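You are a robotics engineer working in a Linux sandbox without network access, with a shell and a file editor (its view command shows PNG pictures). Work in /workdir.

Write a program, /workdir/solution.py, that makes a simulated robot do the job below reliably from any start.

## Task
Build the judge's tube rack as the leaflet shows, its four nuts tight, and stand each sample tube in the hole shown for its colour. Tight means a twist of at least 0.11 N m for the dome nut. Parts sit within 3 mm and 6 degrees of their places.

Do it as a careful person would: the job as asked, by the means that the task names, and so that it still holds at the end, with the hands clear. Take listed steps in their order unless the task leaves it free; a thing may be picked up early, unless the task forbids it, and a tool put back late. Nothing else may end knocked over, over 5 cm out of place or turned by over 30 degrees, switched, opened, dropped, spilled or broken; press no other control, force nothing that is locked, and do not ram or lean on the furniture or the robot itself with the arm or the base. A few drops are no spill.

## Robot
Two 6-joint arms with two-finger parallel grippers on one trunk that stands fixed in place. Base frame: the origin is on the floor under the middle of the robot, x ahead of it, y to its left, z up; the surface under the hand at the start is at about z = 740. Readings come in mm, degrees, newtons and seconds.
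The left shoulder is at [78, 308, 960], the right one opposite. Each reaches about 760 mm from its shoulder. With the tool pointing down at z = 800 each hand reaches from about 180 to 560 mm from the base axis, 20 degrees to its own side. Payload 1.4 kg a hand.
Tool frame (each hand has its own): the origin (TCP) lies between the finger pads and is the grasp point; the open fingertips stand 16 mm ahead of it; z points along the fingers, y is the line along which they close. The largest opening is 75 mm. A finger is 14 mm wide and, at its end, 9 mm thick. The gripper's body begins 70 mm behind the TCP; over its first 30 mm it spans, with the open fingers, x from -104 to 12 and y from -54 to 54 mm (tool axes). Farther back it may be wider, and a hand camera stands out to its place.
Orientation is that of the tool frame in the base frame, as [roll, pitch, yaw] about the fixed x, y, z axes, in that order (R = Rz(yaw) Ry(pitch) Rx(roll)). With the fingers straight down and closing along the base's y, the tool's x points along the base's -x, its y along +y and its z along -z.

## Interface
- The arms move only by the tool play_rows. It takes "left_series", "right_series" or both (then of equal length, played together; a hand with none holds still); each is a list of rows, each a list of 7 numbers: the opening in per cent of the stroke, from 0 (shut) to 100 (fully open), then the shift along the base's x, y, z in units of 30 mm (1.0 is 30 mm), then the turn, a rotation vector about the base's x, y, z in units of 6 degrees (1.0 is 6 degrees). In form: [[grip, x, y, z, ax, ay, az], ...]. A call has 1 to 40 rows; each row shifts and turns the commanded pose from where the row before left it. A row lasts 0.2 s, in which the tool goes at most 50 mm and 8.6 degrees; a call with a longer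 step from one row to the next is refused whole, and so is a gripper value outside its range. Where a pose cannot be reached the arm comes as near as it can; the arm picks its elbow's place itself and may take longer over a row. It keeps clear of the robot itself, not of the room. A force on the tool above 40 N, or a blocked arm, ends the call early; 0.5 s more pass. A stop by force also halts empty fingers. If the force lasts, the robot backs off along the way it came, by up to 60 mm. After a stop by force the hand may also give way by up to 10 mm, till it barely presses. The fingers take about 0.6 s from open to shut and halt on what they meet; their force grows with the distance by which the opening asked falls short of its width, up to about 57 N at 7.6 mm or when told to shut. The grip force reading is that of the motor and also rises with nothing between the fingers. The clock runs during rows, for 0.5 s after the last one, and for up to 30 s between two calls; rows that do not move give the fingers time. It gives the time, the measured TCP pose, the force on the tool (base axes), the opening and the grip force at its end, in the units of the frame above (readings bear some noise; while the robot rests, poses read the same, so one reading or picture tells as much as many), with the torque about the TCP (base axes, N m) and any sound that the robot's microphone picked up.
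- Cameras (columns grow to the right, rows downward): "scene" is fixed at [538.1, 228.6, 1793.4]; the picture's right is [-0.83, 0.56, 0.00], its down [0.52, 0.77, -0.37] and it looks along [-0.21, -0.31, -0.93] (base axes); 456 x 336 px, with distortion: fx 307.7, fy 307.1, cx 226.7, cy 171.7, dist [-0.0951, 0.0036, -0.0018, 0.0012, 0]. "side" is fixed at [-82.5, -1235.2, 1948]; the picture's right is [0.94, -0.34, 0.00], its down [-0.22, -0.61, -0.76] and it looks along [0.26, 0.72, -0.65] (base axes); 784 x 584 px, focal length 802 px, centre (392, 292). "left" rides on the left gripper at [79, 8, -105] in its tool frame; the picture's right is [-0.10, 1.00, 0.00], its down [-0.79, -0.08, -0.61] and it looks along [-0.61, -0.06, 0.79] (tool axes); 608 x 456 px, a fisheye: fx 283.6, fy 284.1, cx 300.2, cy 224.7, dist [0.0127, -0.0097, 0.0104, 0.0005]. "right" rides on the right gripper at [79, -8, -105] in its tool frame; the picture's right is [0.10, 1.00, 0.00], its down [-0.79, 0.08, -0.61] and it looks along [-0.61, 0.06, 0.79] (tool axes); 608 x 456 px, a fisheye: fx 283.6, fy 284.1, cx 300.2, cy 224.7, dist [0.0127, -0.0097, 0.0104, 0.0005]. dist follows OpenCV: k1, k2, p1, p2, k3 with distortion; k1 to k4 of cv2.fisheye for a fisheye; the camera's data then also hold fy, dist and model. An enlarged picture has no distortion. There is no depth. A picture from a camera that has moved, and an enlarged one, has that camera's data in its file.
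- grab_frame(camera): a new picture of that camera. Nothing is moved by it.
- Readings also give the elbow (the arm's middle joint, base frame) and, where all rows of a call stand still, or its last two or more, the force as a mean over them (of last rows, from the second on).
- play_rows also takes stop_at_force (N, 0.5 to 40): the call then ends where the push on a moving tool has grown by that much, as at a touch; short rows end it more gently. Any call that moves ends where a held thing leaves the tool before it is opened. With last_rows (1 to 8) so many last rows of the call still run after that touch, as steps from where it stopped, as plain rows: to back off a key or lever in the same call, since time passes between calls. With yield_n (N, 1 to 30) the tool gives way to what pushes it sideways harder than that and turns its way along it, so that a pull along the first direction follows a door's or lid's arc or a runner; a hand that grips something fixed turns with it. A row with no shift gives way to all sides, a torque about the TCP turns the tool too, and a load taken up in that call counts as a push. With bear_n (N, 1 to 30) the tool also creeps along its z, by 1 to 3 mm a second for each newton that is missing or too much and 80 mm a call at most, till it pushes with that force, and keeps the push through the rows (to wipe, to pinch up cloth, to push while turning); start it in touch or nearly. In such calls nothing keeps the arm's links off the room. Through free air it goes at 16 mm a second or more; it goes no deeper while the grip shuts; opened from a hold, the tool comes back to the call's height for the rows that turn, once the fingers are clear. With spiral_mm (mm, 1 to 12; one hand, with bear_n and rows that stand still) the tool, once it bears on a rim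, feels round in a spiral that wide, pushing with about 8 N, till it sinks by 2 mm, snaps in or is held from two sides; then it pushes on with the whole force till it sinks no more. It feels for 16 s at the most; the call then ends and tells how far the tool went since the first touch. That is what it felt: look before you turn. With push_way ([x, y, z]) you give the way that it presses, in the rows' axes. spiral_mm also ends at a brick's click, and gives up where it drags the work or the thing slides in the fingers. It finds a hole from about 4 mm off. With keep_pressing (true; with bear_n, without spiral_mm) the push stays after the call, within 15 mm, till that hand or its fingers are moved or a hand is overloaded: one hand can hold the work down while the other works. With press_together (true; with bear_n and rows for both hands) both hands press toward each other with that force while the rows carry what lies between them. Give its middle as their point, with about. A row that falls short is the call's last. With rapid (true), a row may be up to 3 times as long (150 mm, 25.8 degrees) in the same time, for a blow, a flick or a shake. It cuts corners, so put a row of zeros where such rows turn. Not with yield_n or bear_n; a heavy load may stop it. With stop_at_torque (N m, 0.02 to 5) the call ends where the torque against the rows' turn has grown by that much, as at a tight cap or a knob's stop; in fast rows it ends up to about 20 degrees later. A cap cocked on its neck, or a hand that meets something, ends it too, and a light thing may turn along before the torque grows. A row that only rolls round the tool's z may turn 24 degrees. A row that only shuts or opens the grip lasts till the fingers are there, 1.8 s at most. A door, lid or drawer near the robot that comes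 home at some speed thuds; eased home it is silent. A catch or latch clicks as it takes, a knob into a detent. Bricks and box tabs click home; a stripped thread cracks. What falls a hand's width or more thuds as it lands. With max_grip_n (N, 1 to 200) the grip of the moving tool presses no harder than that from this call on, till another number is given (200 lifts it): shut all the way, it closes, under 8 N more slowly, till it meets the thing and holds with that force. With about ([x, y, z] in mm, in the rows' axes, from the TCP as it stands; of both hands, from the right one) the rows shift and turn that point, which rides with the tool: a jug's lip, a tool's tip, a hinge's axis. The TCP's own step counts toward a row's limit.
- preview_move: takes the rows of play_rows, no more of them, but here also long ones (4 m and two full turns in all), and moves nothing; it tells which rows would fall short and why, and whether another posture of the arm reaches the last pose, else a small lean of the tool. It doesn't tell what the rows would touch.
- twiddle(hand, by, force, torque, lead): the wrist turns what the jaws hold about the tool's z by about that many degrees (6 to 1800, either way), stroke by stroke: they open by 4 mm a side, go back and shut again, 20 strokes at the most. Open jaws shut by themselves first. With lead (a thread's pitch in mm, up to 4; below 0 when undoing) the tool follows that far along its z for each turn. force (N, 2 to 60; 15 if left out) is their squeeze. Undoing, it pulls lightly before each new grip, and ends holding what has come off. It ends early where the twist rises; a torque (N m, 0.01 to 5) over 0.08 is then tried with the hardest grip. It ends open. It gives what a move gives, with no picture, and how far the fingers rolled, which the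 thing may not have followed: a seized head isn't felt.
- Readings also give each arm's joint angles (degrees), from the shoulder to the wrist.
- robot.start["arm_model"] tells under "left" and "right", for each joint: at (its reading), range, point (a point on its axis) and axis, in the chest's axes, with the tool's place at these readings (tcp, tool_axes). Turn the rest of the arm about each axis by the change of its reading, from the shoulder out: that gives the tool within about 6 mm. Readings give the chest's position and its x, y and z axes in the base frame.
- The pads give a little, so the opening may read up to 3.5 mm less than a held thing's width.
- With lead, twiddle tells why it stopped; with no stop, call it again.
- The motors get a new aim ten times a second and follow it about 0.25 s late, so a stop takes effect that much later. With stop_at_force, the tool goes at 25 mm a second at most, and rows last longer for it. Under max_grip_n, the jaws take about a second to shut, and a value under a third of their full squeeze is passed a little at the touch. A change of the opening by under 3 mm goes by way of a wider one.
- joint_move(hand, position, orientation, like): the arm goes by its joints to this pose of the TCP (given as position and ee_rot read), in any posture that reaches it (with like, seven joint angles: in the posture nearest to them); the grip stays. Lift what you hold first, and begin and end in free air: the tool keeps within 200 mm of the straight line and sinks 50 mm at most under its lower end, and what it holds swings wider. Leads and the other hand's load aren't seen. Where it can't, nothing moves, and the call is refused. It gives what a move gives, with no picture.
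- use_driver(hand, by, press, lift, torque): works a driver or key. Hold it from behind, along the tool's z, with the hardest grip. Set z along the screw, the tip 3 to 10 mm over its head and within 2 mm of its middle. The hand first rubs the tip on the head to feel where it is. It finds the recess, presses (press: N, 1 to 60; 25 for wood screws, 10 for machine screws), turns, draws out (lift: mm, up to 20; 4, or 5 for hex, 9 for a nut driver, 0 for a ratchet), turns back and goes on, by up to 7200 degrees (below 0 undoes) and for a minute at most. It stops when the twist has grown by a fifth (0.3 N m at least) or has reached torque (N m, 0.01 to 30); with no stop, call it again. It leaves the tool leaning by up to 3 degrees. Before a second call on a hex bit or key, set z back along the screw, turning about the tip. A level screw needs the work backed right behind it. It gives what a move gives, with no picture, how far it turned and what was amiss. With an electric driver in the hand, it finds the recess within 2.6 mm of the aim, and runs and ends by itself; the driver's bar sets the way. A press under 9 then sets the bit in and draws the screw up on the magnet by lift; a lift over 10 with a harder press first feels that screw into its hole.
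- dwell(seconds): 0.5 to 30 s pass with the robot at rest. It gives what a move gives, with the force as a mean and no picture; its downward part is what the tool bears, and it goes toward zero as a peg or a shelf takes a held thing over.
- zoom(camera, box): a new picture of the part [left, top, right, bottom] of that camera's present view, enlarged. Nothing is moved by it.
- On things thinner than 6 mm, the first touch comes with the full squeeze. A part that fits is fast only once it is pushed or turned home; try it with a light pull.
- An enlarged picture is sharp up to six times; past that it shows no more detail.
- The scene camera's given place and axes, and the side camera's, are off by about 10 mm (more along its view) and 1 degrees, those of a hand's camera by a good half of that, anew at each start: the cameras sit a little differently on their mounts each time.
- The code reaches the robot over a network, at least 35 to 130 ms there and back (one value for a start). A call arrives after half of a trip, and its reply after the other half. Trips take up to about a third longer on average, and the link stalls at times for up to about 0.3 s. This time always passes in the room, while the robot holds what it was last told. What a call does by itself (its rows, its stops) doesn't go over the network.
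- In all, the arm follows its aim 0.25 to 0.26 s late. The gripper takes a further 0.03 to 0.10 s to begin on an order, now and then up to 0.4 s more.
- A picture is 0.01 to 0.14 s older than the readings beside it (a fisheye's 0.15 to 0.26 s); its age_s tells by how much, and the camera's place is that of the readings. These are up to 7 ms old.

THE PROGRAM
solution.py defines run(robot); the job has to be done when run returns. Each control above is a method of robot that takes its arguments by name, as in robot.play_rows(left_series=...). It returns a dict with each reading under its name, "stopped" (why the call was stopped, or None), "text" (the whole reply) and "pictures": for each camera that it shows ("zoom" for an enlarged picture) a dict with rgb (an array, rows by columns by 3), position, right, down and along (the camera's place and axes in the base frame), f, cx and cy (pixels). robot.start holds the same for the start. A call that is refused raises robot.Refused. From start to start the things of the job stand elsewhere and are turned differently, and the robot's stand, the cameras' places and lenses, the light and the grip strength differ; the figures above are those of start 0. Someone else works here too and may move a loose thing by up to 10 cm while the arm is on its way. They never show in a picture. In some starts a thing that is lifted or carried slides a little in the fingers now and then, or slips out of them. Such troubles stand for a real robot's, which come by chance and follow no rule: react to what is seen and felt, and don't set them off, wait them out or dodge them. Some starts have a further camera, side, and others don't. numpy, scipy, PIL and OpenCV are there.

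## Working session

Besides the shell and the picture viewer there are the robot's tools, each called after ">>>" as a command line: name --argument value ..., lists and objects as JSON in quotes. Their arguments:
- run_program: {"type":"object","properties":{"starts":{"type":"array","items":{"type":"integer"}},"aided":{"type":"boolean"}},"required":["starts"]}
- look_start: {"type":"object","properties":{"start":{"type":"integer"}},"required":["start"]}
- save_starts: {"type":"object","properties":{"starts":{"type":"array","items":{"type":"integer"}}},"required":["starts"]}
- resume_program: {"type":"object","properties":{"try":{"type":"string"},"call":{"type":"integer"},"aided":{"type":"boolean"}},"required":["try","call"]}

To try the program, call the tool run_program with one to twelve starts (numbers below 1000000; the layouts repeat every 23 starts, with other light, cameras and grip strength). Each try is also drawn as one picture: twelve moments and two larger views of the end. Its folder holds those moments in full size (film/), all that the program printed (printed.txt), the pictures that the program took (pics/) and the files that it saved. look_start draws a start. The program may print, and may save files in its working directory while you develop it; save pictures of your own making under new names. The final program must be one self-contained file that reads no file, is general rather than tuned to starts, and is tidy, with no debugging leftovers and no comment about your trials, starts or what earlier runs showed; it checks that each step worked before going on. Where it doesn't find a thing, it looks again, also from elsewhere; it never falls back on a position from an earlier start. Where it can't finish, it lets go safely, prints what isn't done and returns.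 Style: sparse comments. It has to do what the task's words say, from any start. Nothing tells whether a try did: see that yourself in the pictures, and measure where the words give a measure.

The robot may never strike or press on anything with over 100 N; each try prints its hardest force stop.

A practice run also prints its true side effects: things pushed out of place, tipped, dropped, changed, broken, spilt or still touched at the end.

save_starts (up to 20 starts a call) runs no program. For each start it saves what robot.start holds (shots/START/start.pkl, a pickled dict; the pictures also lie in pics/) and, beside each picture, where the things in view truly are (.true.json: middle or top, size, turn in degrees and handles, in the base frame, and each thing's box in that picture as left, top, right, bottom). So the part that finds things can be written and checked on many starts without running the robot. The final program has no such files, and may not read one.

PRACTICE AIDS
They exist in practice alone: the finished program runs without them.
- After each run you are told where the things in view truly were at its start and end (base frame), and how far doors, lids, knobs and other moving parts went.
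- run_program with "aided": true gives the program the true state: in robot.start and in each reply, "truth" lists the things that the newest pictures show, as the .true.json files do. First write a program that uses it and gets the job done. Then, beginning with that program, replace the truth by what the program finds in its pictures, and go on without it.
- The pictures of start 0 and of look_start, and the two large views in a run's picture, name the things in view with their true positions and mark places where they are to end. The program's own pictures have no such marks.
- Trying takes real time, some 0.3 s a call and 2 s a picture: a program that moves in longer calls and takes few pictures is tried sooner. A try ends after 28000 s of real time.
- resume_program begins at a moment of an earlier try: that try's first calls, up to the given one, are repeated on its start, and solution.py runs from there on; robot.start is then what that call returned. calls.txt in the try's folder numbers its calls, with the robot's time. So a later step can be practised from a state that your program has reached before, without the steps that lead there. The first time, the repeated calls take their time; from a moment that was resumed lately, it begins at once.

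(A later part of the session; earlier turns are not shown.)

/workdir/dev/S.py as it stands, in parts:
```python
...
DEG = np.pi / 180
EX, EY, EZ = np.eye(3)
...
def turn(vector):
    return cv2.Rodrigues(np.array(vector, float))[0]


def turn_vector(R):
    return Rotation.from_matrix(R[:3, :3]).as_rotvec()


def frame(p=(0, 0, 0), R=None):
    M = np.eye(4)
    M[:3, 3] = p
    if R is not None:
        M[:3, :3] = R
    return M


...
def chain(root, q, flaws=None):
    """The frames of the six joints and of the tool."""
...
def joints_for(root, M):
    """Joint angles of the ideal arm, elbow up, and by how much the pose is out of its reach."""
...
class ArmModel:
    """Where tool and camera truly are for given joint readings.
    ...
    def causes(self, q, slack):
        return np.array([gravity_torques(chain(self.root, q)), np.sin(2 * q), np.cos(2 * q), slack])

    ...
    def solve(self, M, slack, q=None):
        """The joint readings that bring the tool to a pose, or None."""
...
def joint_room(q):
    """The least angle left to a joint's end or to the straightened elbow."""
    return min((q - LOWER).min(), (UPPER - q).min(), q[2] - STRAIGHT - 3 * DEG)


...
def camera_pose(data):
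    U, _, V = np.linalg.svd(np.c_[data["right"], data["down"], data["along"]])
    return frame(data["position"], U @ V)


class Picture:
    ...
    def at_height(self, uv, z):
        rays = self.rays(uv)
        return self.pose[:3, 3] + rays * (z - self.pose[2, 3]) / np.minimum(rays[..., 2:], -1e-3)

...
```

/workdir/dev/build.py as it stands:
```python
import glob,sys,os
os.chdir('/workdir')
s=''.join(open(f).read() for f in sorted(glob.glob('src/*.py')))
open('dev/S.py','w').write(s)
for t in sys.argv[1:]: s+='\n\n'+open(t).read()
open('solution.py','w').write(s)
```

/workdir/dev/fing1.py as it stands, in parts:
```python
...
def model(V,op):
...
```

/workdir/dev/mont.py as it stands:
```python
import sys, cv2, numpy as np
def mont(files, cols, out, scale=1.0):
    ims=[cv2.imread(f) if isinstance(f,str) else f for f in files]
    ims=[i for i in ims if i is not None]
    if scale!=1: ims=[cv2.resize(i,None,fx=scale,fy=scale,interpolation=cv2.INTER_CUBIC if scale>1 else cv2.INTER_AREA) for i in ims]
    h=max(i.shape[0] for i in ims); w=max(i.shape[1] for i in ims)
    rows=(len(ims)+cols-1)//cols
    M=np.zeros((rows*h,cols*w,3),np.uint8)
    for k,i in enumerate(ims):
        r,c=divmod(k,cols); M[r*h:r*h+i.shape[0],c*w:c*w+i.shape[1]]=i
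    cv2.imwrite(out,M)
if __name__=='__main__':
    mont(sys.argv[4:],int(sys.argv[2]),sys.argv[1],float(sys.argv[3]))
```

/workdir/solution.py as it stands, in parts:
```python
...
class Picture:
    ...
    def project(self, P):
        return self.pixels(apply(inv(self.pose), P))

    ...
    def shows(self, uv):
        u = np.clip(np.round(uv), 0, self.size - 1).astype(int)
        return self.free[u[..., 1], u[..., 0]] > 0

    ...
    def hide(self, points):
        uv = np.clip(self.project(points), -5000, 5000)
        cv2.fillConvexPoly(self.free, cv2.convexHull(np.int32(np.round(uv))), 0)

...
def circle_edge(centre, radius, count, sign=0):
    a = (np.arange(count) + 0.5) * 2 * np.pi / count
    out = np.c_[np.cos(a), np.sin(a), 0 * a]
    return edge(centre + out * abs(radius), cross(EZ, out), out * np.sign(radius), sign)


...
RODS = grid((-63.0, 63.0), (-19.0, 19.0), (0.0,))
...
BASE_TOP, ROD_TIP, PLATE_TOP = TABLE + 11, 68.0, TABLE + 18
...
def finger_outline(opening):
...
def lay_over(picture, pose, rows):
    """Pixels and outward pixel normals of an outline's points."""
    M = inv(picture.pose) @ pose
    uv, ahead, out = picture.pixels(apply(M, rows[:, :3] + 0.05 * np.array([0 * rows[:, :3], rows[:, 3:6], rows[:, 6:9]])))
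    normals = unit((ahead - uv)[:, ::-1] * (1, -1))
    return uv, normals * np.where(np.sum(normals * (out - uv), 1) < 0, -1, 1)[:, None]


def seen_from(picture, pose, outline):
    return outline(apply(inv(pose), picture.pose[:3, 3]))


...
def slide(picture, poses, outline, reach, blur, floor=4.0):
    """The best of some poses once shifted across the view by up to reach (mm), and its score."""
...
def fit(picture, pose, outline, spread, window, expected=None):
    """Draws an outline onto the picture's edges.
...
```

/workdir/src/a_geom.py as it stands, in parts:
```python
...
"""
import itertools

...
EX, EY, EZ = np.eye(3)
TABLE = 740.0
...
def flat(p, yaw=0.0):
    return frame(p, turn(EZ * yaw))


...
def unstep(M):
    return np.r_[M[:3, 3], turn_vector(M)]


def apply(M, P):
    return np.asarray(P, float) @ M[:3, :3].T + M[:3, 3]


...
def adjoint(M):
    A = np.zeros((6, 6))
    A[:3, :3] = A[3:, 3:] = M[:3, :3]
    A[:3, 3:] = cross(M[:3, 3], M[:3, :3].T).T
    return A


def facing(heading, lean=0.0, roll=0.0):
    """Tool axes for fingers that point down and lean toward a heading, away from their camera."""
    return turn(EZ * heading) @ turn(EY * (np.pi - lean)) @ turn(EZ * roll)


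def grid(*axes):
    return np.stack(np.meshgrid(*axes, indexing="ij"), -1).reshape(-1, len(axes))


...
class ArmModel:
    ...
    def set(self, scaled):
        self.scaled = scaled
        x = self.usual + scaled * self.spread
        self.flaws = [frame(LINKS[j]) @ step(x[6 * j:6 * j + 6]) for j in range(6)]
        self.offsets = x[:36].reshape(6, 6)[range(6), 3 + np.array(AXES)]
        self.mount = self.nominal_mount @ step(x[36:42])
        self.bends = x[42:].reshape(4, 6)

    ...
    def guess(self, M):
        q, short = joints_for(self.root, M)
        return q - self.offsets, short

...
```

```bash
cd /workdir/dev && python3 - <<'E'
from S import *
import pickle
np.set_printoptions(precision=2,suppress=True,linewidth=150)
for s in (1,7):
    L=pickle.load(open(f'../runs/006_start{s}/log.pkl','rb'))
    for h,sd,z in (('left',1,-105.25),('right',-1,-104.15)):
        X=frame((79.2,7.73*sd,z),turn(EZ*(90+5.59*sd)*DEG)@turn(-EX*37.75*DEG)); root=np.array([60,300*sd,960.])
        E=[e for e in L if e.get('h')==h]
        qc=np.array([joints_for(root,e['cmd'])[0] for e in E]); qp=np.array([joints_for(root,camera_pose(e['pic'])@inv(X))[0] for e in E]); qr=np.array([joints_for(root,e['M'])[0] for e in E]); qj=np.array([e['q'] for e in E])
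        d=np.sign(np.diff(qc,axis=0))
        for nm,q in (('pic',qp),('read',qr),('joint',qj)):
            lag=(qc-q)[1:]/DEG
            co=np.array([np.linalg.lstsq(np.c_[np.ones(len(d)),d[:,j]],lag[:,j],rcond=None)[0] for j in range(6)])
            print(s,h,nm,'bias',co[:,0],'fric',co[:,1],'res',(lag-co[:,0]-co[:,1]*d).std(0))
        print('   pic-read',((qp-qr)/DEG).std(0),'pic-joint',((qp-qj)/DEG).std(0),'read-joint',((qr-qj)/DEG).std(0))
E
```

```text
1 left pic bias [-0.09  0.01 -0.1   0.03 -0.09 -0.06] fric [0.02 0.22 0.32 0.18 0.2  0.29] res [0.1  0.29 0.64 0.46 0.13 0.16]
1 left read bias [-0.03  0.09 -0.25  0.14 -0.07 -0.  ] fric [0.01 0.24 0.34 0.14 0.19 0.28] res [0.09 0.32 0.74 0.5  0.13 0.15]
1 left joint bias [-0.02  0.1  -0.25  0.15 -0.08  0.  ] fric [0.02 0.24 0.35 0.19 0.18 0.28] res [0.1  0.28 0.64 0.45 0.13 0.15]
   pic-read [0.04 0.09 0.16 0.1  0.05 0.06] pic-joint [0.05 0.07 0.11 0.07 0.04 0.05] read-joint [0.03 0.08 0.14 0.1  0.05 0.04]
1 right pic bias [ 0.11 -0.07  0.05 -0.06  0.08  0.12] fric [-0.    0.01  0.    0.24  0.21  0.13] res [0.09 0.34 0.66 0.44 0.15 0.16]
1 right read bias [ 0.01  0.15 -0.28  0.13  0.02  0.07] fric [-0.    0.07  0.14  0.23  0.21  0.15] res [0.1  0.32 0.62 0.39 0.15 0.15]
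1 right joint bias [ 0.    0.1  -0.21  0.07  0.01  0.06] fric [0.   0.04 0.1  0.23 0.21 0.15] res [0.09 0.31 0.61 0.4  0.15 0.15]
   pic-read [0.04 0.13 0.27 0.15 0.05 0.06] pic-joint [0.05 0.11 0.23 0.14 0.05 0.06] read-joint [0.03 0.08 0.14 0.09 0.05 0.04]
7 left pic bias [ 0.    0.06 -0.01  0.04 -0.04  0.01] fric [0.02 0.19 0.23 0.08 0.17 0.22] res [0.14 0.26 0.43 0.35 0.13 0.15]
7 left read bias [-0.01  0.06 -0.    0.03 -0.    0.04] fric [0.01 0.22 0.26 0.11 0.16 0.19] res [0.12 0.26 0.45 0.35 0.12 0.12]
7 left joint bias [-0.01  0.05  0.    0.05 -0.01  0.05] fric [0.02 0.21 0.23 0.07 0.15 0.18] res [0.13 0.24 0.42 0.33 0.13 0.14]
   pic-read [0.05 0.06 0.1  0.09 0.04 0.07] pic-joint [0.04 0.04 0.07 0.06 0.04 0.06] read-joint [0.03 0.05 0.09 0.09 0.04 0.04]
7 right pic bias [-0.09  0.06 -0.05 -0.04 -0.04 -0.14] fric [ 0.03 -0.06 -0.11  0.08  0.18  0.15] res [0.11 0.22 0.42 0.41 0.16 0.14]
7 right read bias [ 0.03  0.02 -0.   -0.    0.05  0.02] fric [ 0.03 -0.06 -0.11  0.06  0.2   0.17] res [0.11 0.22 0.41 0.4  0.15 0.15]
7 right joint bias [ 0.02  0.    0.02 -0.01  0.03  0.02] fric [ 0.03 -0.07 -0.13  0.05  0.19  0.17] res [0.1  0.23 0.43 0.4  0.14 0.14]
   pic-read [0.05 0.06 0.1  0.09 0.06 0.07] pic-joint [0.06 0.05 0.1  0.07 0.05 0.05] read-joint [0.04 0.04 0.06 0.06 0.05 0.04]
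```

```bash
cd /workdir && cat > src/c_hand.py <<'E'


# ---------------------------------------------------------------- moving one arm

STROKE = 75.0


class Trouble(Exception):
    """A step did not work as planned."""


def between(A, B, t):
    return frame(A[:3, 3] + (B[:3, 3] - A[:3, 3]) * t, turn(turn_vector(B[:3, :3] @ A[:3, :3].T) * t) @ A[:3, :3])


def apart(A, B):
    return norm(A[:3, 3] - B[:3, 3]), norm(turn_vector(A[:3, :3].T @ B[:3, :3]))


def eased(count):
    """Shares of a way, for rows that set off and arrive gently."""
    steps = np.minimum(1, np.minimum(np.arange(1, count + 3) / 2, np.arange(count + 2, 0, -1) / 3))
    return np.cumsum(steps) / steps.sum()


class Hand:
    def __init__(self, robot, name):
        self.robot, self.name = robot, name
        self.side = 1 if name == "left" else -1
        self.root = np.array([60.0, 300 * self.side, 960])
        mount = frame((79.2, 7.7 * self.side, -104.7), turn(EZ * (90 + 5.6 * self.side) * DEG) @ turn(-EX * 37.75 * DEG))
        self.model = ArmModel(self.root, mount)
        self.slack = np.zeros(6)
        self.grip = STROKE
        self.read(robot.start)
        self.aim = self.reading

    def read(self, reply):
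        def value(key):
            return np.array(reply[f"{self.name}_{key}"], float)
        self.reply = reply
        self.reading = frame(value("position"), Rotation.from_euler("xyz", value("ee_rot"), degrees=True).as_matrix())
        self.q = joints_for(self.root, self.reading)[0]
        self.opening, self.force = float(value("opening")), value("contact_force")

    @property
    def tool(self):
        return self.model.tool(self.q, self.slack)

    def joints(self, M):
        q = self.model.solve(M, self.slack)
        if q is None or joint_room(q) < 0:
            raise Trouble("a pose is out of reach")
        return q

    def as_read(self, q):
        return chain(self.root, q)[6]

    def play(self, poses, still=0, **options):
        """Plays commanded poses, given as they would be read. Returns why the arm stopped, if it did."""
        poses = list(poses)
        poses += [poses[-1] if poses else self.aim] * still
        for first in range(0, len(poses), 40):
            rows = []
            for M in poses[first:first + 40]:
                shift, spin = M[:3, 3] - self.aim[:3, 3], turn_vector(M[:3, :3] @ self.aim[:3, :3].T)
                rows.append([float(v) for v in (100 * self.grip / STROKE, *shift / 30, *spin / (6 * DEG))])
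                moved = joints_for(self.root, M)[0] - joints_for(self.root, self.aim)[0]
                self.slack = np.clip(self.slack + moved / (0.25 * DEG), -1, 1)
                self.aim = M
            self.read(self.robot.play_rows(**{self.name + "_series": rows}, **options))
            if self.reply["stopped"]:
                self.aim = self.reading
                return self.reply["stopped"]
        return None

    def swing(self, waypoints, pace=45.0, still=2, **options):
        """Moves through joint angles."""
        corners = [joints_for(self.root, self.aim)[0]] + list(waypoints)
        poses = []
        for a, b in zip(corners, corners[1:]):
            trial = [self.as_read(a + (b - a) * t) for t in np.linspace(0, 1, 7)]
            length, angle = 6 * np.max([apart(A, B) for A, B in zip(trial, trial[1:])], 0)
            count = int(max(length / pace, angle / min(8 * DEG, pace * 0.2 * DEG))) + 1
            poses += [self.as_read(a + (b - a) * t) for t in eased(count)]
        return self.play(poses, still, **options)

    def line(self, goal, pace, still, **options):
        length, angle = apart(self.aim, goal)
        count = int(max(length / pace, angle / min(8 * DEG, pace * 0.4 * DEG))) + 1
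        shares = eased(count) if length > 6 else np.arange(1, count + 1) / count
        return self.play([between(self.aim, goal, t) for t in shares], still, **options)

    def glide(self, M, pace=25.0, still=1, **options):
        """Moves straight to a true pose."""
        return self.line(self.as_read(self.joints(M)), pace, still, **options)

    def onward(self, M, pace=10.0, still=1, **options):
        """Moves straight to a true pose, keeping the lead that the command has over the arm."""
        goal = self.as_read(self.joints(M))
        ahead = frame(self.aim[:3, 3] + goal[:3, 3] - self.reading[:3, 3], goal[:3, :3] @ self.reading[:3, :3].T @ self.aim[:3, :3])
        return self.line(ahead, pace, still, **options)

    def trim(self, M, tolerance=0.5, tries=3):
        for _ in range(tries):
            length, angle = apart(self.tool, M)
            if length < tolerance and angle < 0.5 * DEG:
                break
            self.onward(M)

    def fingers(self, opening, force=None, still=2):
        self.grip = float(np.clip(opening, 0, STROKE))
        self.play([], still, **({} if force is None else {"max_grip_n": force}))

    def picture(self, data):
        picture = Picture(data)
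        picture.q, picture.causes = self.q, self.model.causes(self.q, self.slack)
        picture.hand, picture.opening = self, self.opening
        picture.tool = self.tool
        picture.pose = picture.tool @ self.model.mount
        return picture

    def look(self):
        return self.picture(self.robot.grab_frame(camera=self.name)["pictures"][self.name])

    def zoom(self, uv, size):
        left, top = np.clip(np.round(uv - size / 2), 0, np.array([608, 456]) - size)
        box = [int(v) for v in (left, top, left + size, top + size)]
        return self.picture(self.robot.zoom(camera=self.name, box=box)["pictures"]["zoom"])
E
cat > dev/t_geo.py <<'E'
from S import *
import json,pickle
st=pickle.load(open('../shots/0/start.pkl','rb'))
d=st['pictures']['side']; d=dict(d); p=Picture(d)
for z in (880,893):
    print(z,p.at_height(np.array([(213,498),(367,458),(207,202),(157,210)]),z).round())
E
python3 dev/build.py && cd dev && python3 t_geo.py; python3 - <<'E'
import pickle
L=pickle.load(open('/workdir/runs/008_start1/log.pkl','rb'))
for e in L: print({k:v for k,v in e['pic'].items() if k!='rgb'}, e['pic']['rgb'].shape)
E
```

```text
880 [[ -94. -427.  880.]
 [ 160. -434.  880.]
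 [  40.  412.  880.]
 [ -76.  418.  880.]]
893 [[ -93. -437.  893.]
 [ 157. -444.  893.]
 [  39.  392.  893.]
 [ -76.  398.  893.]]
{'position': array([281.1, 189.7, 951.9]), 'right': array([0.9062, 0.4212, 0.0366]), 'down': array([ 0.1985, -0.5002,  0.8429]), 'along': array([ 0.3733, -0.7565, -0.5369]), 'f': 658.3, 'cx': 375.3, 'cy': 446.5, 'age_s': 0.231} (608, 608, 3)
{'position': array([281.7, 178. , 856.8]), 'right': array([0.8903, 0.4486, 0.078 ]), 'down': array([-0.0881,  0.0017,  0.9961]), 'along': array([ 0.4467, -0.8937,  0.0411]), 'f': 546.8, 'cx': 406.8, 'cy': 617.0, 'age_s': 0.232} (608, 608, 3)
{'position': array([304. ,  69.6, 834.3]), 'right': array([0.6786, 0.7292, 0.0877]), 'down': array([-0.1531,  0.0238,  0.988 ]), 'along': array([ 0.7184, -0.6839,  0.1277]), 'f': 1787.5, 'cx': 37.7, 'cy': 1326.1, 'age_s': 0.212} (608, 608, 3)
{'position': array([455.5, 345.5, 837.8]), 'right': array([0.0717, 0.9949, 0.071 ]), 'down': array([ 0.1234, -0.0795,  0.9892]), 'along': array([ 0.9898, -0.0621, -0.1285]), 'f': 1574.7, 'cx': 343.2, 'cy': 1007.9, 'age_s': 0.24} (608, 608, 3)
{'position': array([455.8, 346.1, 796.8]), 'right': array([0.066 , 0.9949, 0.0769]), 'down': array([ 0.0392, -0.0797,  0.996 ]), 'along': array([ 0.9971, -0.0628, -0.0442]), 'f': 1743.6, 'cx': 345.5, 'cy': 803.4, 'age_s': 0.235} (608, 608, 3)
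{'position': array([204.4, 363.2, 912.1]), 'right': array([-0.0713,  0.9975, -0.0021]), 'down': array([0.7896, 0.0578, 0.611 ]), 'along': array([ 0.6096,  0.0419, -0.7917]), 'f': 1809.1, 'cx': 305.5, 'cy': 688.5, 'age_s': 0.232} (608, 608, 3)
{'position': array([265.5, 363.7, 912.9]), 'right': array([-0.072 ,  0.9974, -0.0011]), 'down': array([0.7848, 0.0573, 0.6172]), 'along': array([ 0.6156,  0.0436, -0.7868]), 'f': 1356.3, 'cx': 275.4, 'cy': 1163.9, 'age_s': 0.213} (608, 608, 3)
{'position': array([236.4, 237.2, 922.6]), 'right': array([ 0.2686,  0.9633, -0.0042]), 'down': array([ 0.7628, -0.2101,  0.6116]), 'along': array([ 0.5882, -0.1675, -0.7911]), 'f': 1316.6, 'cx': 315.4, 'cy': 638.7, 'age_s': 0.226} (608, 608, 3)
```

```bash
cd /workdir && cat > src/d_room.py <<'E'


# ---------------------------------------------------------------- room to move

def box_points(low, high, spacing):
    points = grid(*[np.linspace(a, b, int((b - a) / spacing) + 2) for a, b in zip(low, high)])
    return points[np.any((points == low) | (points == high), 1)]


def finger_points():
    rows = []
    for z in np.r_[16:-20:-2.5, -20:-70:-5]:
        back = np.interp(z, (-60, -21, 14, 16), (-104, -36, -6.5, -6.5))
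        front = np.interp(z, (-70, -36, 16), (12, 8.5, 7))
        thick = np.interp(z, (-66, -36, -12, 16), (20, 16, 9, 7))
        rows.append(box_points((back, 0, z), (front, thick, z), 3.5 if z > -20 else 7))
    return np.unique(np.vstack(rows), axis=0)


FINGER_POINTS = finger_points()
CAMERA_POINTS = apply(frame((92, 0, -120), turn(-EY * 37.75 * DEG)), box_points((-13, -24, -13), (13, 24, 13), 5))
BODY_POINTS = np.vstack([box_points((-104, -54, -100), (12, 54, -70), 9), box_points((-80, -38, -170), (-8, 38, -100), 14),
                         box_points((-10, -12, -138), (80, 12, -118), 8), CAMERA_POINTS])
WRIST_POINTS = box_points((-100, -36, -30), (40, 36, 110), 18)
FOREARM_POINTS = box_points((-95, -42, 0), (-20, 42, 280), 22)


def hand_points(opening):
    finger = FINGER_POINTS + (0, opening / 2, 0)
    return np.vstack([finger, finger * (1, -1, 1)])


def arm_points(hand, q, opening, load=None):
    """Points on the fingers, and on the rest of hand and forearm with what the hand holds."""
    frames = hand.model.frames(q, np.zeros((4, 6)))
    rest = [apply(frames[6], BODY_POINTS), apply(frames[3], WRIST_POINTS), apply(frames[2], FOREARM_POINTS)]
    if load is not None:
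        rest.append(apply(frames[6], load))
    return apply(frames[6], hand_points(opening)), np.vstack(rest)


class Relief:
    """How high things stand over each spot of the table."""
    CELL, CORNER, SHAPE = 2.0, np.array([-120.0, -800.0]), (800, 600)

    def __init__(self):
        self.z = np.full(self.SHAPE, TABLE, np.float32)
        self.widened = {}
        self.block(grid((-100, 162), (-440, 440)), 895)

    def cells(self, points):
        return (np.asarray(points)[..., :2] - self.CORNER) / self.CELL

    def block(self, points, top):
        cover = np.zeros(self.SHAPE, np.uint8)
        cv2.fillConvexPoly(cover, cv2.convexHull(np.int32(np.round(self.cells(points) * 16))), 1, shift=4)
        np.maximum(self.z, np.float32(top), out=self.z, where=cover > 0)

    def post(self, centre, radius, top):
        self.block(circle_edge(np.r_[centre[:2], 0], radius, 16), top)

    def height(self, points, margin=0):
        if margin not in self.widened:
            n = 2 * round(margin / self.CELL) + 1
            self.widened[margin] = cv2.dilate(self.z, cv2.getStructuringElement(cv2.MORPH_ELLIPSE, (n, n)))
        i = np.clip(np.round(self.cells(points)), 0, np.array(self.SHAPE[::-1]) - 1).astype(int)
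        return self.widened[margin][i[..., 1], i[..., 0]]

    def headroom(self, points, margin):
        return np.min(points[:, 2] - self.height(points, margin))
E
cat > src/e_calib.py <<'E'


# ---------------------------------------------------------------- calibration

class Thing:
    def __init__(self, kind, pose, outline=None):
        self.kind, self.pose, self.outline = kind, pose, outline

    @property
    def place(self):
        return self.pose[:3, 3]


def mask_hand(picture):
    """Marks the parts of a picture that the hand itself covers."""
    for s in (1, -1):
        finger = (FINGER_POINTS[::5] + (0, picture.opening / 2 - 1.5, 0)) * (1, s, 1)
        picture.hide(apply(picture.tool, finger))
    picture.hide(apply(picture.tool, box_points((-104, -54, -100), (16, 54, -62), 20)))
    return picture


class Calibration:
    """Fits both arms' models, and the places of some flat landmarks, to all sightings so far."""

    def __init__(self, hands):
        self.hands, self.marks, self.sightings = hands, [], []

    def add(self, picture, mark, pose, information):
        """Notes a landmark, or with None the hand's own fingers, as fitted to a picture."""
        if mark is not None and mark not in self.marks:
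            self.marks.append(mark)
        seen = inv(picture.pose) @ pose
        shake = np.diag(np.repeat([0.35, 0.07 * DEG] if mark else [0.1, 0.03 * DEG], 3)) @ adjoint(inv(seen)).T
        doubt = 2 * inv(information + np.diag([1e-4] * 3 + [1.0] * 3)) + shake.T @ shake
        self.sightings.append((picture.hand, picture.q, picture.causes, mark, seen, np.linalg.cholesky(inv(doubt)).T))

    def solve(self, rounds=3):
        size = 132 + 3 * len(self.marks)
        for _ in range(rounds):
            scaled = np.concatenate([hand.model.scaled for hand in self.hands])
            H = np.diag(np.r_[np.ones(132), np.tile([1e-4, 1e-4, 1.0], len(self.marks))])
            g = np.r_[scaled, np.zeros(size - 132)]
            self.misfits, cameras = [], {}
            for hand, q, causes, mark, seen, weights in self.sightings:
                J, first = np.zeros((6, size)), 66 * self.hands.index(hand)
                if mark is None:
                    expected, motion = inv(hand.model.mount), np.eye(66)[36:42] * hand.model.spread
                else:
                    if id(causes) not in cameras:
                        cameras[id(causes)] = hand.model.camera(q, causes)
                    camera, motion = cameras[id(causes)]
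                    expected, column = inv(camera) @ mark.pose, 132 + 3 * self.marks.index(mark)
                    J[:, column:column + 3] = np.eye(6)[:, [0, 1, 5]]
                J[:, first:first + 66] = -adjoint(inv(expected)) @ motion
                J, r = weights @ J, weights @ unstep(inv(seen) @ expected)
                self.misfits.append(norm(r))
                trust = 1 / max(1, norm(r) / 4)
                H += trust * J.T @ J
                g += trust * J.T @ r
            x = -np.linalg.solve(H, g)
            for i, hand in enumerate(self.hands):
                hand.model.set(hand.model.scaled + x[66 * i:66 * i + 66])
            for mark, (dx, dy, spin) in zip(self.marks, x[132:].reshape(-1, 3)):
                mark.pose = mark.pose @ flat((dx, dy, 0), spin)

    def fingers(self, pictures):
        """Finds the open fingers in pictures whose background differs."""
        hand, picture = pictures[0].hand, copy.copy(pictures[0])
        picture.grey = np.percentile([p.grey for p in pictures], 75, axis=0).astype(np.float32)
        picture.free, picture.pose = np.ones_like(picture.free), hand.model.mount
        rows = finger_outline(np.mean([p.opening for p in pictures]))
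        trials = [frame(picture.pose[:3, 2] * depth) for depth in range(-15, 16, 5)]
        pose, _ = slide(picture, trials, lambda camera: rows, 18, 1.5)
        pose, information = fit(picture, pose, lambda camera: rows, (8, 8, 10, 0.5, 0.5, 0.5), 5)
        picture.hand = hand
        self.add(picture, None, pose, information)
E
sed -i 's/^import itertools/import copy\nimport itertools/' src/a_geom.py
cat > dev/x_common.py <<'E'
import pickle, time
np.set_printoptions(precision=2, suppress=True, linewidth=160)
def truths(r, name):
    t = r['truth']; out = {}
    for v in (t.values() if isinstance(t, dict) else [t]):
        for o in (v['things'] if isinstance(v, dict) else v):
            if name in o['name']: out[tuple(o['centre'])] = o
    return list(out.values())
def save_state(name, hands, **more):
    pickle.dump(dict(hands=[{k: v for k, v in h.__dict__.items() if k not in ('robot', 'model')} | {'scaled': h.model.scaled} for h in hands], **more), open(name, 'wb'))
def load_state(name, robot):
    d = pickle.load(open(name, 'rb')); hands = [Hand(robot, n) for n in ('left', 'right')]
    for h, s in zip(hands, d['hands']):
        s = dict(s); h.model.set(s.pop('scaled')); h.__dict__.update(s)
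    return hands, d
def slim(p):
    return dict(rgb=p.rgb, focal=p.focal, centre=p.centre, lens=p.lens, pose=p.pose, q=p.q, causes=p.causes, hand=p.hand.name, opening=p.opening, tool=p.tool)
def fat(d, hands=None):
    data = dict(rgb=d['rgb'], f=d['focal'][0], fy=d['focal'][1], cx=d['centre'][0], cy=d['centre'][1], position=d['pose'][:3, 3], right=d['pose'][:3, 0], down=d['pose'][:3, 1], along=d['pose'][:3, 2])
    if d['lens'] is not None: data.update(model='fisheye', dist=d['lens'][:4][::-1])
    p = Picture(data); p.q, p.causes, p.opening, p.tool = d['q'], d['causes'], d['opening'], d['tool']
    if hands:
        p.hand = hands[d['hand'] == 'right']; p.tool = p.hand.model.frames(p.q, p.causes)[6]; p.pose = p.tool @ p.hand.model.mount
    return p
def draw(p, items, scale=1):
    im = cv2.resize(p.rgb[:, :, ::-1], None, fx=scale, fy=scale, interpolation=cv2.INTER_CUBIC)
    for pose, outline in items:
        rows = seen_from(p, pose, outline)
        if not len(rows): continue
        uv, _ = lay_over(p, pose, rows)
        for u, ok in zip(uv, p.shows(uv)):
            cv2.circle(im, np.int32(np.clip((u + .5) * scale - .5, -999, 9999) * 16), 12, (0, 0, 255) if ok else (255, 200, 0), -1, cv2.LINE_AA, 4)
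    return im
E
cat > dev/x_survey.py <<'E'
SURVEY = [((300, 380, 975), 10, 5), ((380, 360, 1010), 10, 35), ((400, 130, 1010), -15, 35), ((330, 100, 975), -20, 5)]

def study_views(hand, marks, count, rng):
    probe = hand.look(); mask_hand(probe)
    places = np.array([m.place for m in marks]); found = []
    for _ in range(3000):
        M = frame((rng.uniform(230, 580), hand.side * rng.uniform(-150, 450), rng.uniform(925, 1010)))
        d = places[rng.integers(len(places))] - M[:3, 3]
        M[:3, :3] = facing(np.arctan2(d[1], d[0]) + rng.uniform(-1.2, 1.2), rng.uniform(-15, 55) * DEG, rng.uniform(-0.7, 0.7))
        q, short = hand.model.guess(M)
        if short > -8 or joint_room(q) < 12 * DEG: continue
        probe.pose = M @ hand.model.mount
        near = norm(places - probe.pose[:3, 3], axis=1) < 430
        shown = [probe.shows(probe.project(apply(m.pose, RODS * 1.3))).all() for m in marks]
        if np.sum(near & shown) < 1: continue
        P = np.vstack(arm_points(hand, q, 75))
        if P[:, 2].min() < 905 or P[:, 0].max() > 630 or (P[:, 1] * hand.side).min() < -230 or P[P[:, 0] < 190, 2].min(initial=2000) < 940: continue
        found.append(q)
    found = np.array(found); chosen = [hand.q]
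    for _ in range(count):
        chosen.append(found[norm((found[:, None] - chosen) * (1.5, 1.5, 1, 1, 1, 0.6), axis=2).min(1).argmax()])
    order = [chosen.pop(0)]
    while chosen:
        order.append(chosen.pop(int(norm(np.array(chosen) - order[-1], axis=1).argmin())))
    print(len(found), 'views')
    return order[1:]

def run(robot):
    hands = [Hand(robot, n) for n in ('left', 'right')]
    marks = [Thing('plate', flat((*t['centre'][:2], PLATE_TOP), t['yaw'] * DEG), plate_outline) for t in truths(robot.start, 'plate')]
    marks += [Thing('base', flat((*t['centre'][:2], BASE_TOP), t['yaw'] * DEG), base_outline) for t in truths(robot.start, 'rack base')]
    park = lambda h: h.joints(frame((270, 470 * h.side, 990), facing(h.side * 30 * DEG)))
    for h in hands: h.swing([park(h)])
    log = []; rng = np.random.default_rng(0)
    for h in hands:
        for (x, y, z), heading, lean in SURVEY:
            s = h.swing([h.joints(frame((x, y * h.side, z), facing(heading * h.side * DEG, lean * DEG)))])
            if s: print(s)
            p = h.look(); log.append(slim(p) | dict(aim=h.aim, reading=h.reading, kind='survey', truth=None))
        for q in study_views(h, marks, 12, rng):
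            s = h.swing([q])
            if s: print(s)
            r = robot.grab_frame(camera=h.name); p = h.picture(r['pictures'][h.name])
            log.append(slim(p) | dict(aim=h.aim, reading=h.reading, kind='study', given=camera_pose(r['pictures'][h.name]), truth=r.get('truth')))
        h.swing([park(h)])
    pickle.dump(dict(log=log, marks=[(m.kind, m.pose) for m in marks], truth=robot.start['truth']), open('log.pkl', 'wb'))
    save_state('state.pkl', hands)
E
python3 dev/build.py dev/x_common.py dev/x_survey.py && python3 -c "
import solution as S; print(len(S.FINGER_POINTS),len(S.BODY_POINTS),len(S.WRIST_POINTS),len(S.FOREARM_POINTS))"
```

```text
1081 1274 290 242
```

>>> run_program --starts '[1,2,9,13,15]' --aided true

```text
start 1: the program ran to its end; ended at 109 s after 70 calls; force stops 0; side effects: none; picture: runs/009_start1/film.png
truly, at the start (base frame, mm): rack base middle [352.0, 1.0, 779.0], turned -148.0 degrees; short spacer middle [483.0, 324.0, 755.0], turned 112.0 degrees; long spacer middle [293.0, 168.0, 759.0], turned -58.0 degrees; short spacer middle [601.0, 416.0, 747.0], turned -83.0 degrees; long spacer middle [317.0, 287.0, 759.0], turned -167.0 degrees; short spacer middle [313.0, 214.0, 747.0], turned -167.0 degrees; long spacer middle [396.0, 205.0, 767.0], turned 69.0 degrees; short spacer middle [675.0, 289.0, 747.0], turned -85.0 degrees; long spacer middle [618.0, 201.0, 759.0], turned -26.0 degrees; holed acrylic plate middle [508.0, 63.0, 756.0], turned -92.0 degrees; holed acrylic plate middle [598.0, 60.0, 756.0], turned -92.0 degrees; blue-capped sample tube middle [363.0, -178.0, 802.0], turned -68.0 degrees; blue-capped sample tube middle [333.0, -238.0, 802.0], turned -68.0 degrees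; green-capped sample tube middle [300.0, -155.0, 802.0], turned -68.0 degrees; green-capped sample tube middle [379.0, -220.0, 802.0], turned -68.0 degrees; yellow-capped sample tube middle [346.0, -136.0, 802.0], turned -68.0 degrees
truly, at the end (base frame, mm): rack base middle [352.0, 1.0, 779.0], turned -148.0 degrees; short spacer middle [483.0, 324.0, 755.0], turned 112.0 degrees; long spacer middle [293.0, 168.0, 759.0], turned -58.0 degrees; short spacer middle [601.0, 416.0, 747.0], turned -83.0 degrees; long spacer middle [317.0, 287.0, 759.0], turned -167.0 degrees; short spacer middle [313.0, 214.0, 747.0], turned -167.0 degrees; long spacer middle [396.0, 205.0, 767.0], turned 69.0 degrees; short spacer middle [675.0, 289.0, 747.0], turned -85.0 degrees; long spacer middle [618.0, 201.0, 759.0], turned -26.0 degrees; holed acrylic plate middle [508.0, 63.0, 756.0], turned -92.0 degrees; holed acrylic plate middle [598.0, 60.0, 756.0], turned -92.0 degrees; blue-capped sample tube middle [363.0, -178.0, 802.0], turned -68.0 degrees; blue-capped sample tube middle [333.0, -238.0, 802.0], turned -68.0 degrees; green-capped sample tube middle [300.0, -155.0, 802.0], turned -68.0 degrees; green-capped sample tube middle [379.0, -220.0, 802.0], turned -68.0 degrees; yellow-capped sample tube middle [346.0, -136.0, 802.0], turned -68.0 degrees
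500 views
435 views

start 2: the program ran to its end; ended at 102 s after 70 calls; force stops 0; side effects: none; picture: runs/009_start2/film.png
truly, at the start (base frame, mm): rack base middle [704.0, -208.0, 779.0], turned 99.0 degrees; short spacer middle [557.0, 101.0, 747.0], turned 135.0 degrees; long spacer middle [667.0, 78.0, 759.0], turned 98.0 degrees; short spacer middle [666.0, 162.0, 747.0], turned -160.0 degrees; long spacer middle [324.0, 288.0, 759.0], turned 6.0 degrees; short spacer middle [352.0, 11.0, 747.0], turned -111.0 degrees; long spacer middle [346.0, 255.0, 759.0], turned -90.0 degrees; short spacer middle [526.0, 366.0, 755.0], turned -92.0 degrees; long spacer middle [633.0, 267.0, 759.0], turned 50.0 degrees; holed acrylic plate middle [570.0, -11.0, 756.0], turned -102.0 degrees; holed acrylic plate middle [658.0, -30.0, 756.0], turned -102.0 degrees; blue-capped sample tube middle [454.0, -154.0, 802.0], turned -106.0 degrees; blue-capped sample tube middle [393.0, -184.0, 802.0], turned -106.0 degrees; green-capped sample tube middle [417.0, -97.0, 802.0], turned -106.0 degrees; green-capped sample tube middle [442.0, -197.0, 802.0], turned -106.0 degrees; yellow-capped sample tube middle [466.0, -110.0, 802.0], turned -106.0 degrees
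truly, at the end (base frame, mm): rack base middle [704.0, -208.0, 779.0], turned 99.0 degrees; short spacer middle [557.0, 101.0, 747.0], turned 135.0 degrees; long spacer middle [667.0, 78.0, 759.0], turned 98.0 degrees; short spacer middle [666.0, 162.0, 747.0], turned -160.0 degrees; long spacer middle [324.0, 288.0, 759.0], turned 6.0 degrees; short spacer middle [352.0, 11.0, 747.0], turned -111.0 degrees; long spacer middle [346.0, 255.0, 759.0], turned -90.0 degrees; short spacer middle [526.0, 366.0, 755.0], turned -92.0 degrees; long spacer middle [633.0, 267.0, 759.0], turned 50.0 degrees; holed acrylic plate middle [570.0, -11.0, 756.0], turned -102.0 degrees; holed acrylic plate middle [658.0, -30.0, 756.0], turned -102.0 degrees; blue-capped sample tube middle [454.0, -154.0, 802.0], turned -106.0 degrees; blue-capped sample tube middle [393.0, -184.0, 802.0], turned -106.0 degrees; green-capped sample tube middle [417.0, -97.0, 802.0], turned -106.0 degrees; green-capped sample tube middle [442.0, -197.0, 802.0], turned -106.0 degrees; yellow-capped sample tube middle [466.0, -110.0, 802.0], turned -106.0 degrees
280 views
314 views

start 9: the program ran to its end; ended at 112 s after 70 calls; force stops 0; side effects: none; picture: runs/009_start9/film.png
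truly, at the start (base frame, mm): rack base middle [416.0, -36.0, 779.0], turned -179.0 degrees; short spacer middle [721.0, 212.0, 747.0], turned -2.0 degrees; long spacer middle [339.0, 394.0, 759.0], turned 120.0 degrees; short spacer middle [374.0, 205.0, 747.0], turned 67.0 degrees; long spacer middle [534.0, 41.0, 759.0], turned 20.0 degrees; short spacer middle [550.0, -138.0, 747.0], turned 54.0 degrees; long spacer middle [408.0, 82.0, 759.0], turned -45.0 degrees; short spacer middle [390.0, 273.0, 747.0], turned 97.0 degrees; long spacer middle [489.0, 281.0, 767.0], turned -167.0 degrees; holed acrylic plate middle [597.0, -6.0, 756.0], turned -81.0 degrees; holed acrylic plate middle [686.0, 8.0, 756.0], turned -81.0 degrees; blue-capped sample tube middle [438.0, -241.0, 802.0], turned -121.0 degrees; blue-capped sample tube middle [371.0, -253.0, 802.0], turned -121.0 degrees; green-capped sample tube middle [418.0, -177.0, 802.0], turned -121.0 degrees; green-capped sample tube middle [414.0, -279.0, 802.0], turned -121.0 degrees; yellow-capped sample tube middle [461.0, -203.0, 802.0], turned -121.0 degrees
truly, at the end (base frame, mm): rack base middle [416.0, -36.0, 779.0], turned -179.0 degrees; short spacer middle [721.0, 212.0, 747.0], turned -2.0 degrees; short spacer middle [374.0, 205.0, 747.0], turned 67.0 degrees; long spacer middle [534.0, 41.0, 759.0], turned 20.0 degrees; short spacer middle [550.0, -138.0, 747.0], turned 54.0 degrees; long spacer middle [408.0, 82.0, 759.0], turned -45.0 degrees; short spacer middle [390.0, 273.0, 747.0], turned 97.0 degrees; long spacer middle [489.0, 281.0, 767.0], turned -167.0 degrees; holed acrylic plate middle [597.0, -6.0, 756.0], turned -81.0 degrees; holed acrylic plate middle [686.0, 8.0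, 756.0], turned -81.0 degrees; blue-capped sample tube middle [438.0, -241.0, 802.0], turned -121.0 degrees; blue-capped sample tube middle [371.0, -253.0, 802.0], turned -121.0 degrees; green-capped sample tube middle [418.0, -177.0, 802.0], turned -121.0 degrees; green-capped sample tube middle [414.0, -279.0, 802.0], turned -121.0 degrees; yellow-capped sample tube middle [461.0, -203.0, 802.0], turned -121.0 degrees; red-capped sample tube middle [395.0, -215.0, 802.0], turned -121.0 degrees
397 views
478 views

start 13: the program ran to its end; ended at 103 s after 70 calls; force stops 0; side effects: none; picture: runs/009_start13/film.png
truly, at the start (base frame, mm): rack base middle [413.0, -125.0, 779.0], turned 29.0 degrees; short spacer middle [580.0, 342.0, 747.0], turned -29.0 degrees; long spacer middle [349.0, 263.0, 759.0], turned 144.0 degrees; short spacer middle [451.0, 63.0, 747.0], turned -107.0 degrees; long spacer middle [619.0, 256.0, 759.0], turned -130.0 degrees; short spacer middle [585.0, 85.0, 746.0], turned -1.0 degrees; long spacer middle [755.0, 36.0, 759.0], turned -52.0 degrees; short spacer middle [574.0, -227.0, 747.0], turned -10.0 degrees; long spacer middle [358.0, 205.0, 759.0], turned 117.0 degrees; holed acrylic plate middle [574.0, -20.0, 756.0], turned -97.0 degrees; holed acrylic plate middle [663.0, -30.0, 756.0], turned -97.0 degrees; blue-capped sample tube middle [468.0, -340.0, 802.0], turned -118.0 degrees; blue-capped sample tube middle [403.0, -357.0, 802.0], turned -118.0 degrees; green-capped sample tube middle [445.0, -277.0, 802.0], turned -118.0 degrees; green-capped sample tube middle [447.0, -380.0, 802.0], turned -118.0 degrees; yellow-capped sample tube middle [490.0, -301.0, 802.0], turned -118.0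 degrees
truly, at the end (base frame, mm): rack base middle [413.0, -125.0, 779.0], turned 29.0 degrees; short spacer middle [580.0, 342.0, 747.0], turned -29.0 degrees; long spacer middle [349.0, 263.0, 759.0], turned 144.0 degrees; short spacer middle [451.0, 63.0, 747.0], turned -107.0 degrees; long spacer middle [619.0, 256.0, 759.0], turned -130.0 degrees; short spacer middle [585.0, 85.0, 746.0], turned -1.0 degrees; long spacer middle [755.0, 36.0, 759.0], turned -52.0 degrees; short spacer middle [574.0, -227.0, 747.0], turned -10.0 degrees; long spacer middle [358.0, 205.0, 759.0], turned 117.0 degrees; holed acrylic plate middle [574.0, -20.0, 756.0], turned -97.0 degrees; holed acrylic plate middle [663.0, -30.0, 756.0], turned -97.0 degrees; blue-capped sample tube middle [468.0, -340.0, 802.0], turned -118.0 degrees; blue-capped sample tube middle [403.0, -357.0, 802.0], turned -118.0 degrees; green-capped sample tube middle [445.0, -277.0, 802.0], turned -118.0 degrees; green-capped sample tube middle [447.0, -380.0, 802.0], turned -118.0 degrees; yellow-capped sample tube middle [490.0, -301.0, 802.0], turned -118.0 degrees
338 views
534 views

start 15: the program ran to its end; ended at 115 s after 70 calls; force stops 0; side effects: none; picture: runs/009_start15/film.png
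truly, at the start (base frame, mm): rack base middle [466.0, -448.0, 779.0], turned 28.0 degrees; short spacer middle [355.0, 187.0, 747.0], turned 37.0 degrees; long spacer middle [499.0, 31.0, 759.0], turned -128.0 degrees; short spacer middle [658.0, -75.0, 747.0], turned -96.0 degrees; long spacer middle [481.0, 356.0, 759.0], turned 13.0 degrees; short spacer middle [655.0, 99.0, 747.0], turned 56.0 degrees; long spacer middle [496.0, 243.0, 767.0], turned 104.0 degrees; short spacer middle [355.0, 124.0, 747.0], turned -106.0 degrees; long spacer middle [505.0, 201.0, 767.0], turned -127.0 degrees; holed acrylic plate middle [512.0, -70.0, 756.0], turned -94.0 degrees; holed acrylic plate middle [601.0, -77.0, 756.0], turned -94.0 degrees; blue-capped sample tube middle [541.0, -254.0, 802.0], turned -53.0 degrees; blue-capped sample tube middle [528.0, -320.0, 802.0], turned -53.0 degrees; green-capped sample tube middle [474.0, -248.0, 802.0], turned -53.0 degrees; green-capped sample tube middle [568.0, -290.0, 802.0], turned -53.0 degrees; yellow-capped sample tube middle [514.0, -218.0, 802.0], turned -53.0 degrees
truly, at the end (base frame, mm): rack base middle [466.0, -448.0, 779.0], turned 28.0 degrees; short spacer middle [355.0, 187.0, 747.0], turned 37.0 degrees; long spacer middle [499.0, 31.0, 759.0], turned -128.0 degrees; short spacer middle [658.0, -75.0, 747.0], turned -96.0 degrees; long spacer middle [481.0, 356.0, 759.0], turned 13.0 degrees; short spacer middle [655.0, 99.0, 747.0], turned 56.0 degrees; long spacer middle [496.0, 243.0, 767.0], turned 104.0 degrees; short spacer middle [355.0, 124.0, 747.0], turned -106.0 degrees; long spacer middle [505.0, 201.0, 767.0], turned -127.0 degrees; holed acrylic plate middle [512.0, -70.0, 756.0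], turned -94.0 degrees; holed acrylic plate middle [601.0, -77.0, 756.0], turned -94.0 degrees; blue-capped sample tube middle [541.0, -254.0, 802.0], turned -53.0 degrees; blue-capped sample tube middle [528.0, -320.0, 802.0], turned -53.0 degrees; green-capped sample tube middle [474.0, -248.0, 802.0], turned -53.0 degrees; green-capped sample tube middle [568.0, -290.0, 802.0], turned -53.0 degrees; yellow-capped sample tube middle [514.0, -218.0, 802.0], turned -53.0 degrees
250 views
487 views
```

```bash
cd /workdir/dev && cat > T.py <<'E'
exec(open('/workdir/dev/S.py').read()); exec(open('/workdir/dev/x_common.py').read())
from mont import mont
class FakeRobot:
    def __init__(s,n): s.start=pickle.load(open(f'/workdir/shots/{n%23}/start.pkl','rb'))
def fake_hands(n=0):
    r=FakeRobot(n); return [Hand(r,x) for x in ('left','right')]
E
python3 - <<'E'
from T import *
D=pickle.load(open('../runs/009_start2/log.pkl','rb')); hands=fake_hands()
ims=[]
for d in D['log']:
    if d['kind']=='survey':
        p=mask_hand(fat(d,hands)); im=draw(p,[(M,plate_outline if k=='plate' else base_outline) for k,M in D['marks']])
        cs,_=cv2.findContours(p.free,cv2.RETR_LIST,cv2.CHAIN_APPROX_NONE); cv2.drawContours(im,cs,-1,(0,255,0),1); ims.append(im)
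mont(ims,4,'m.png',0.8)
E
```

```text
(no output)
```

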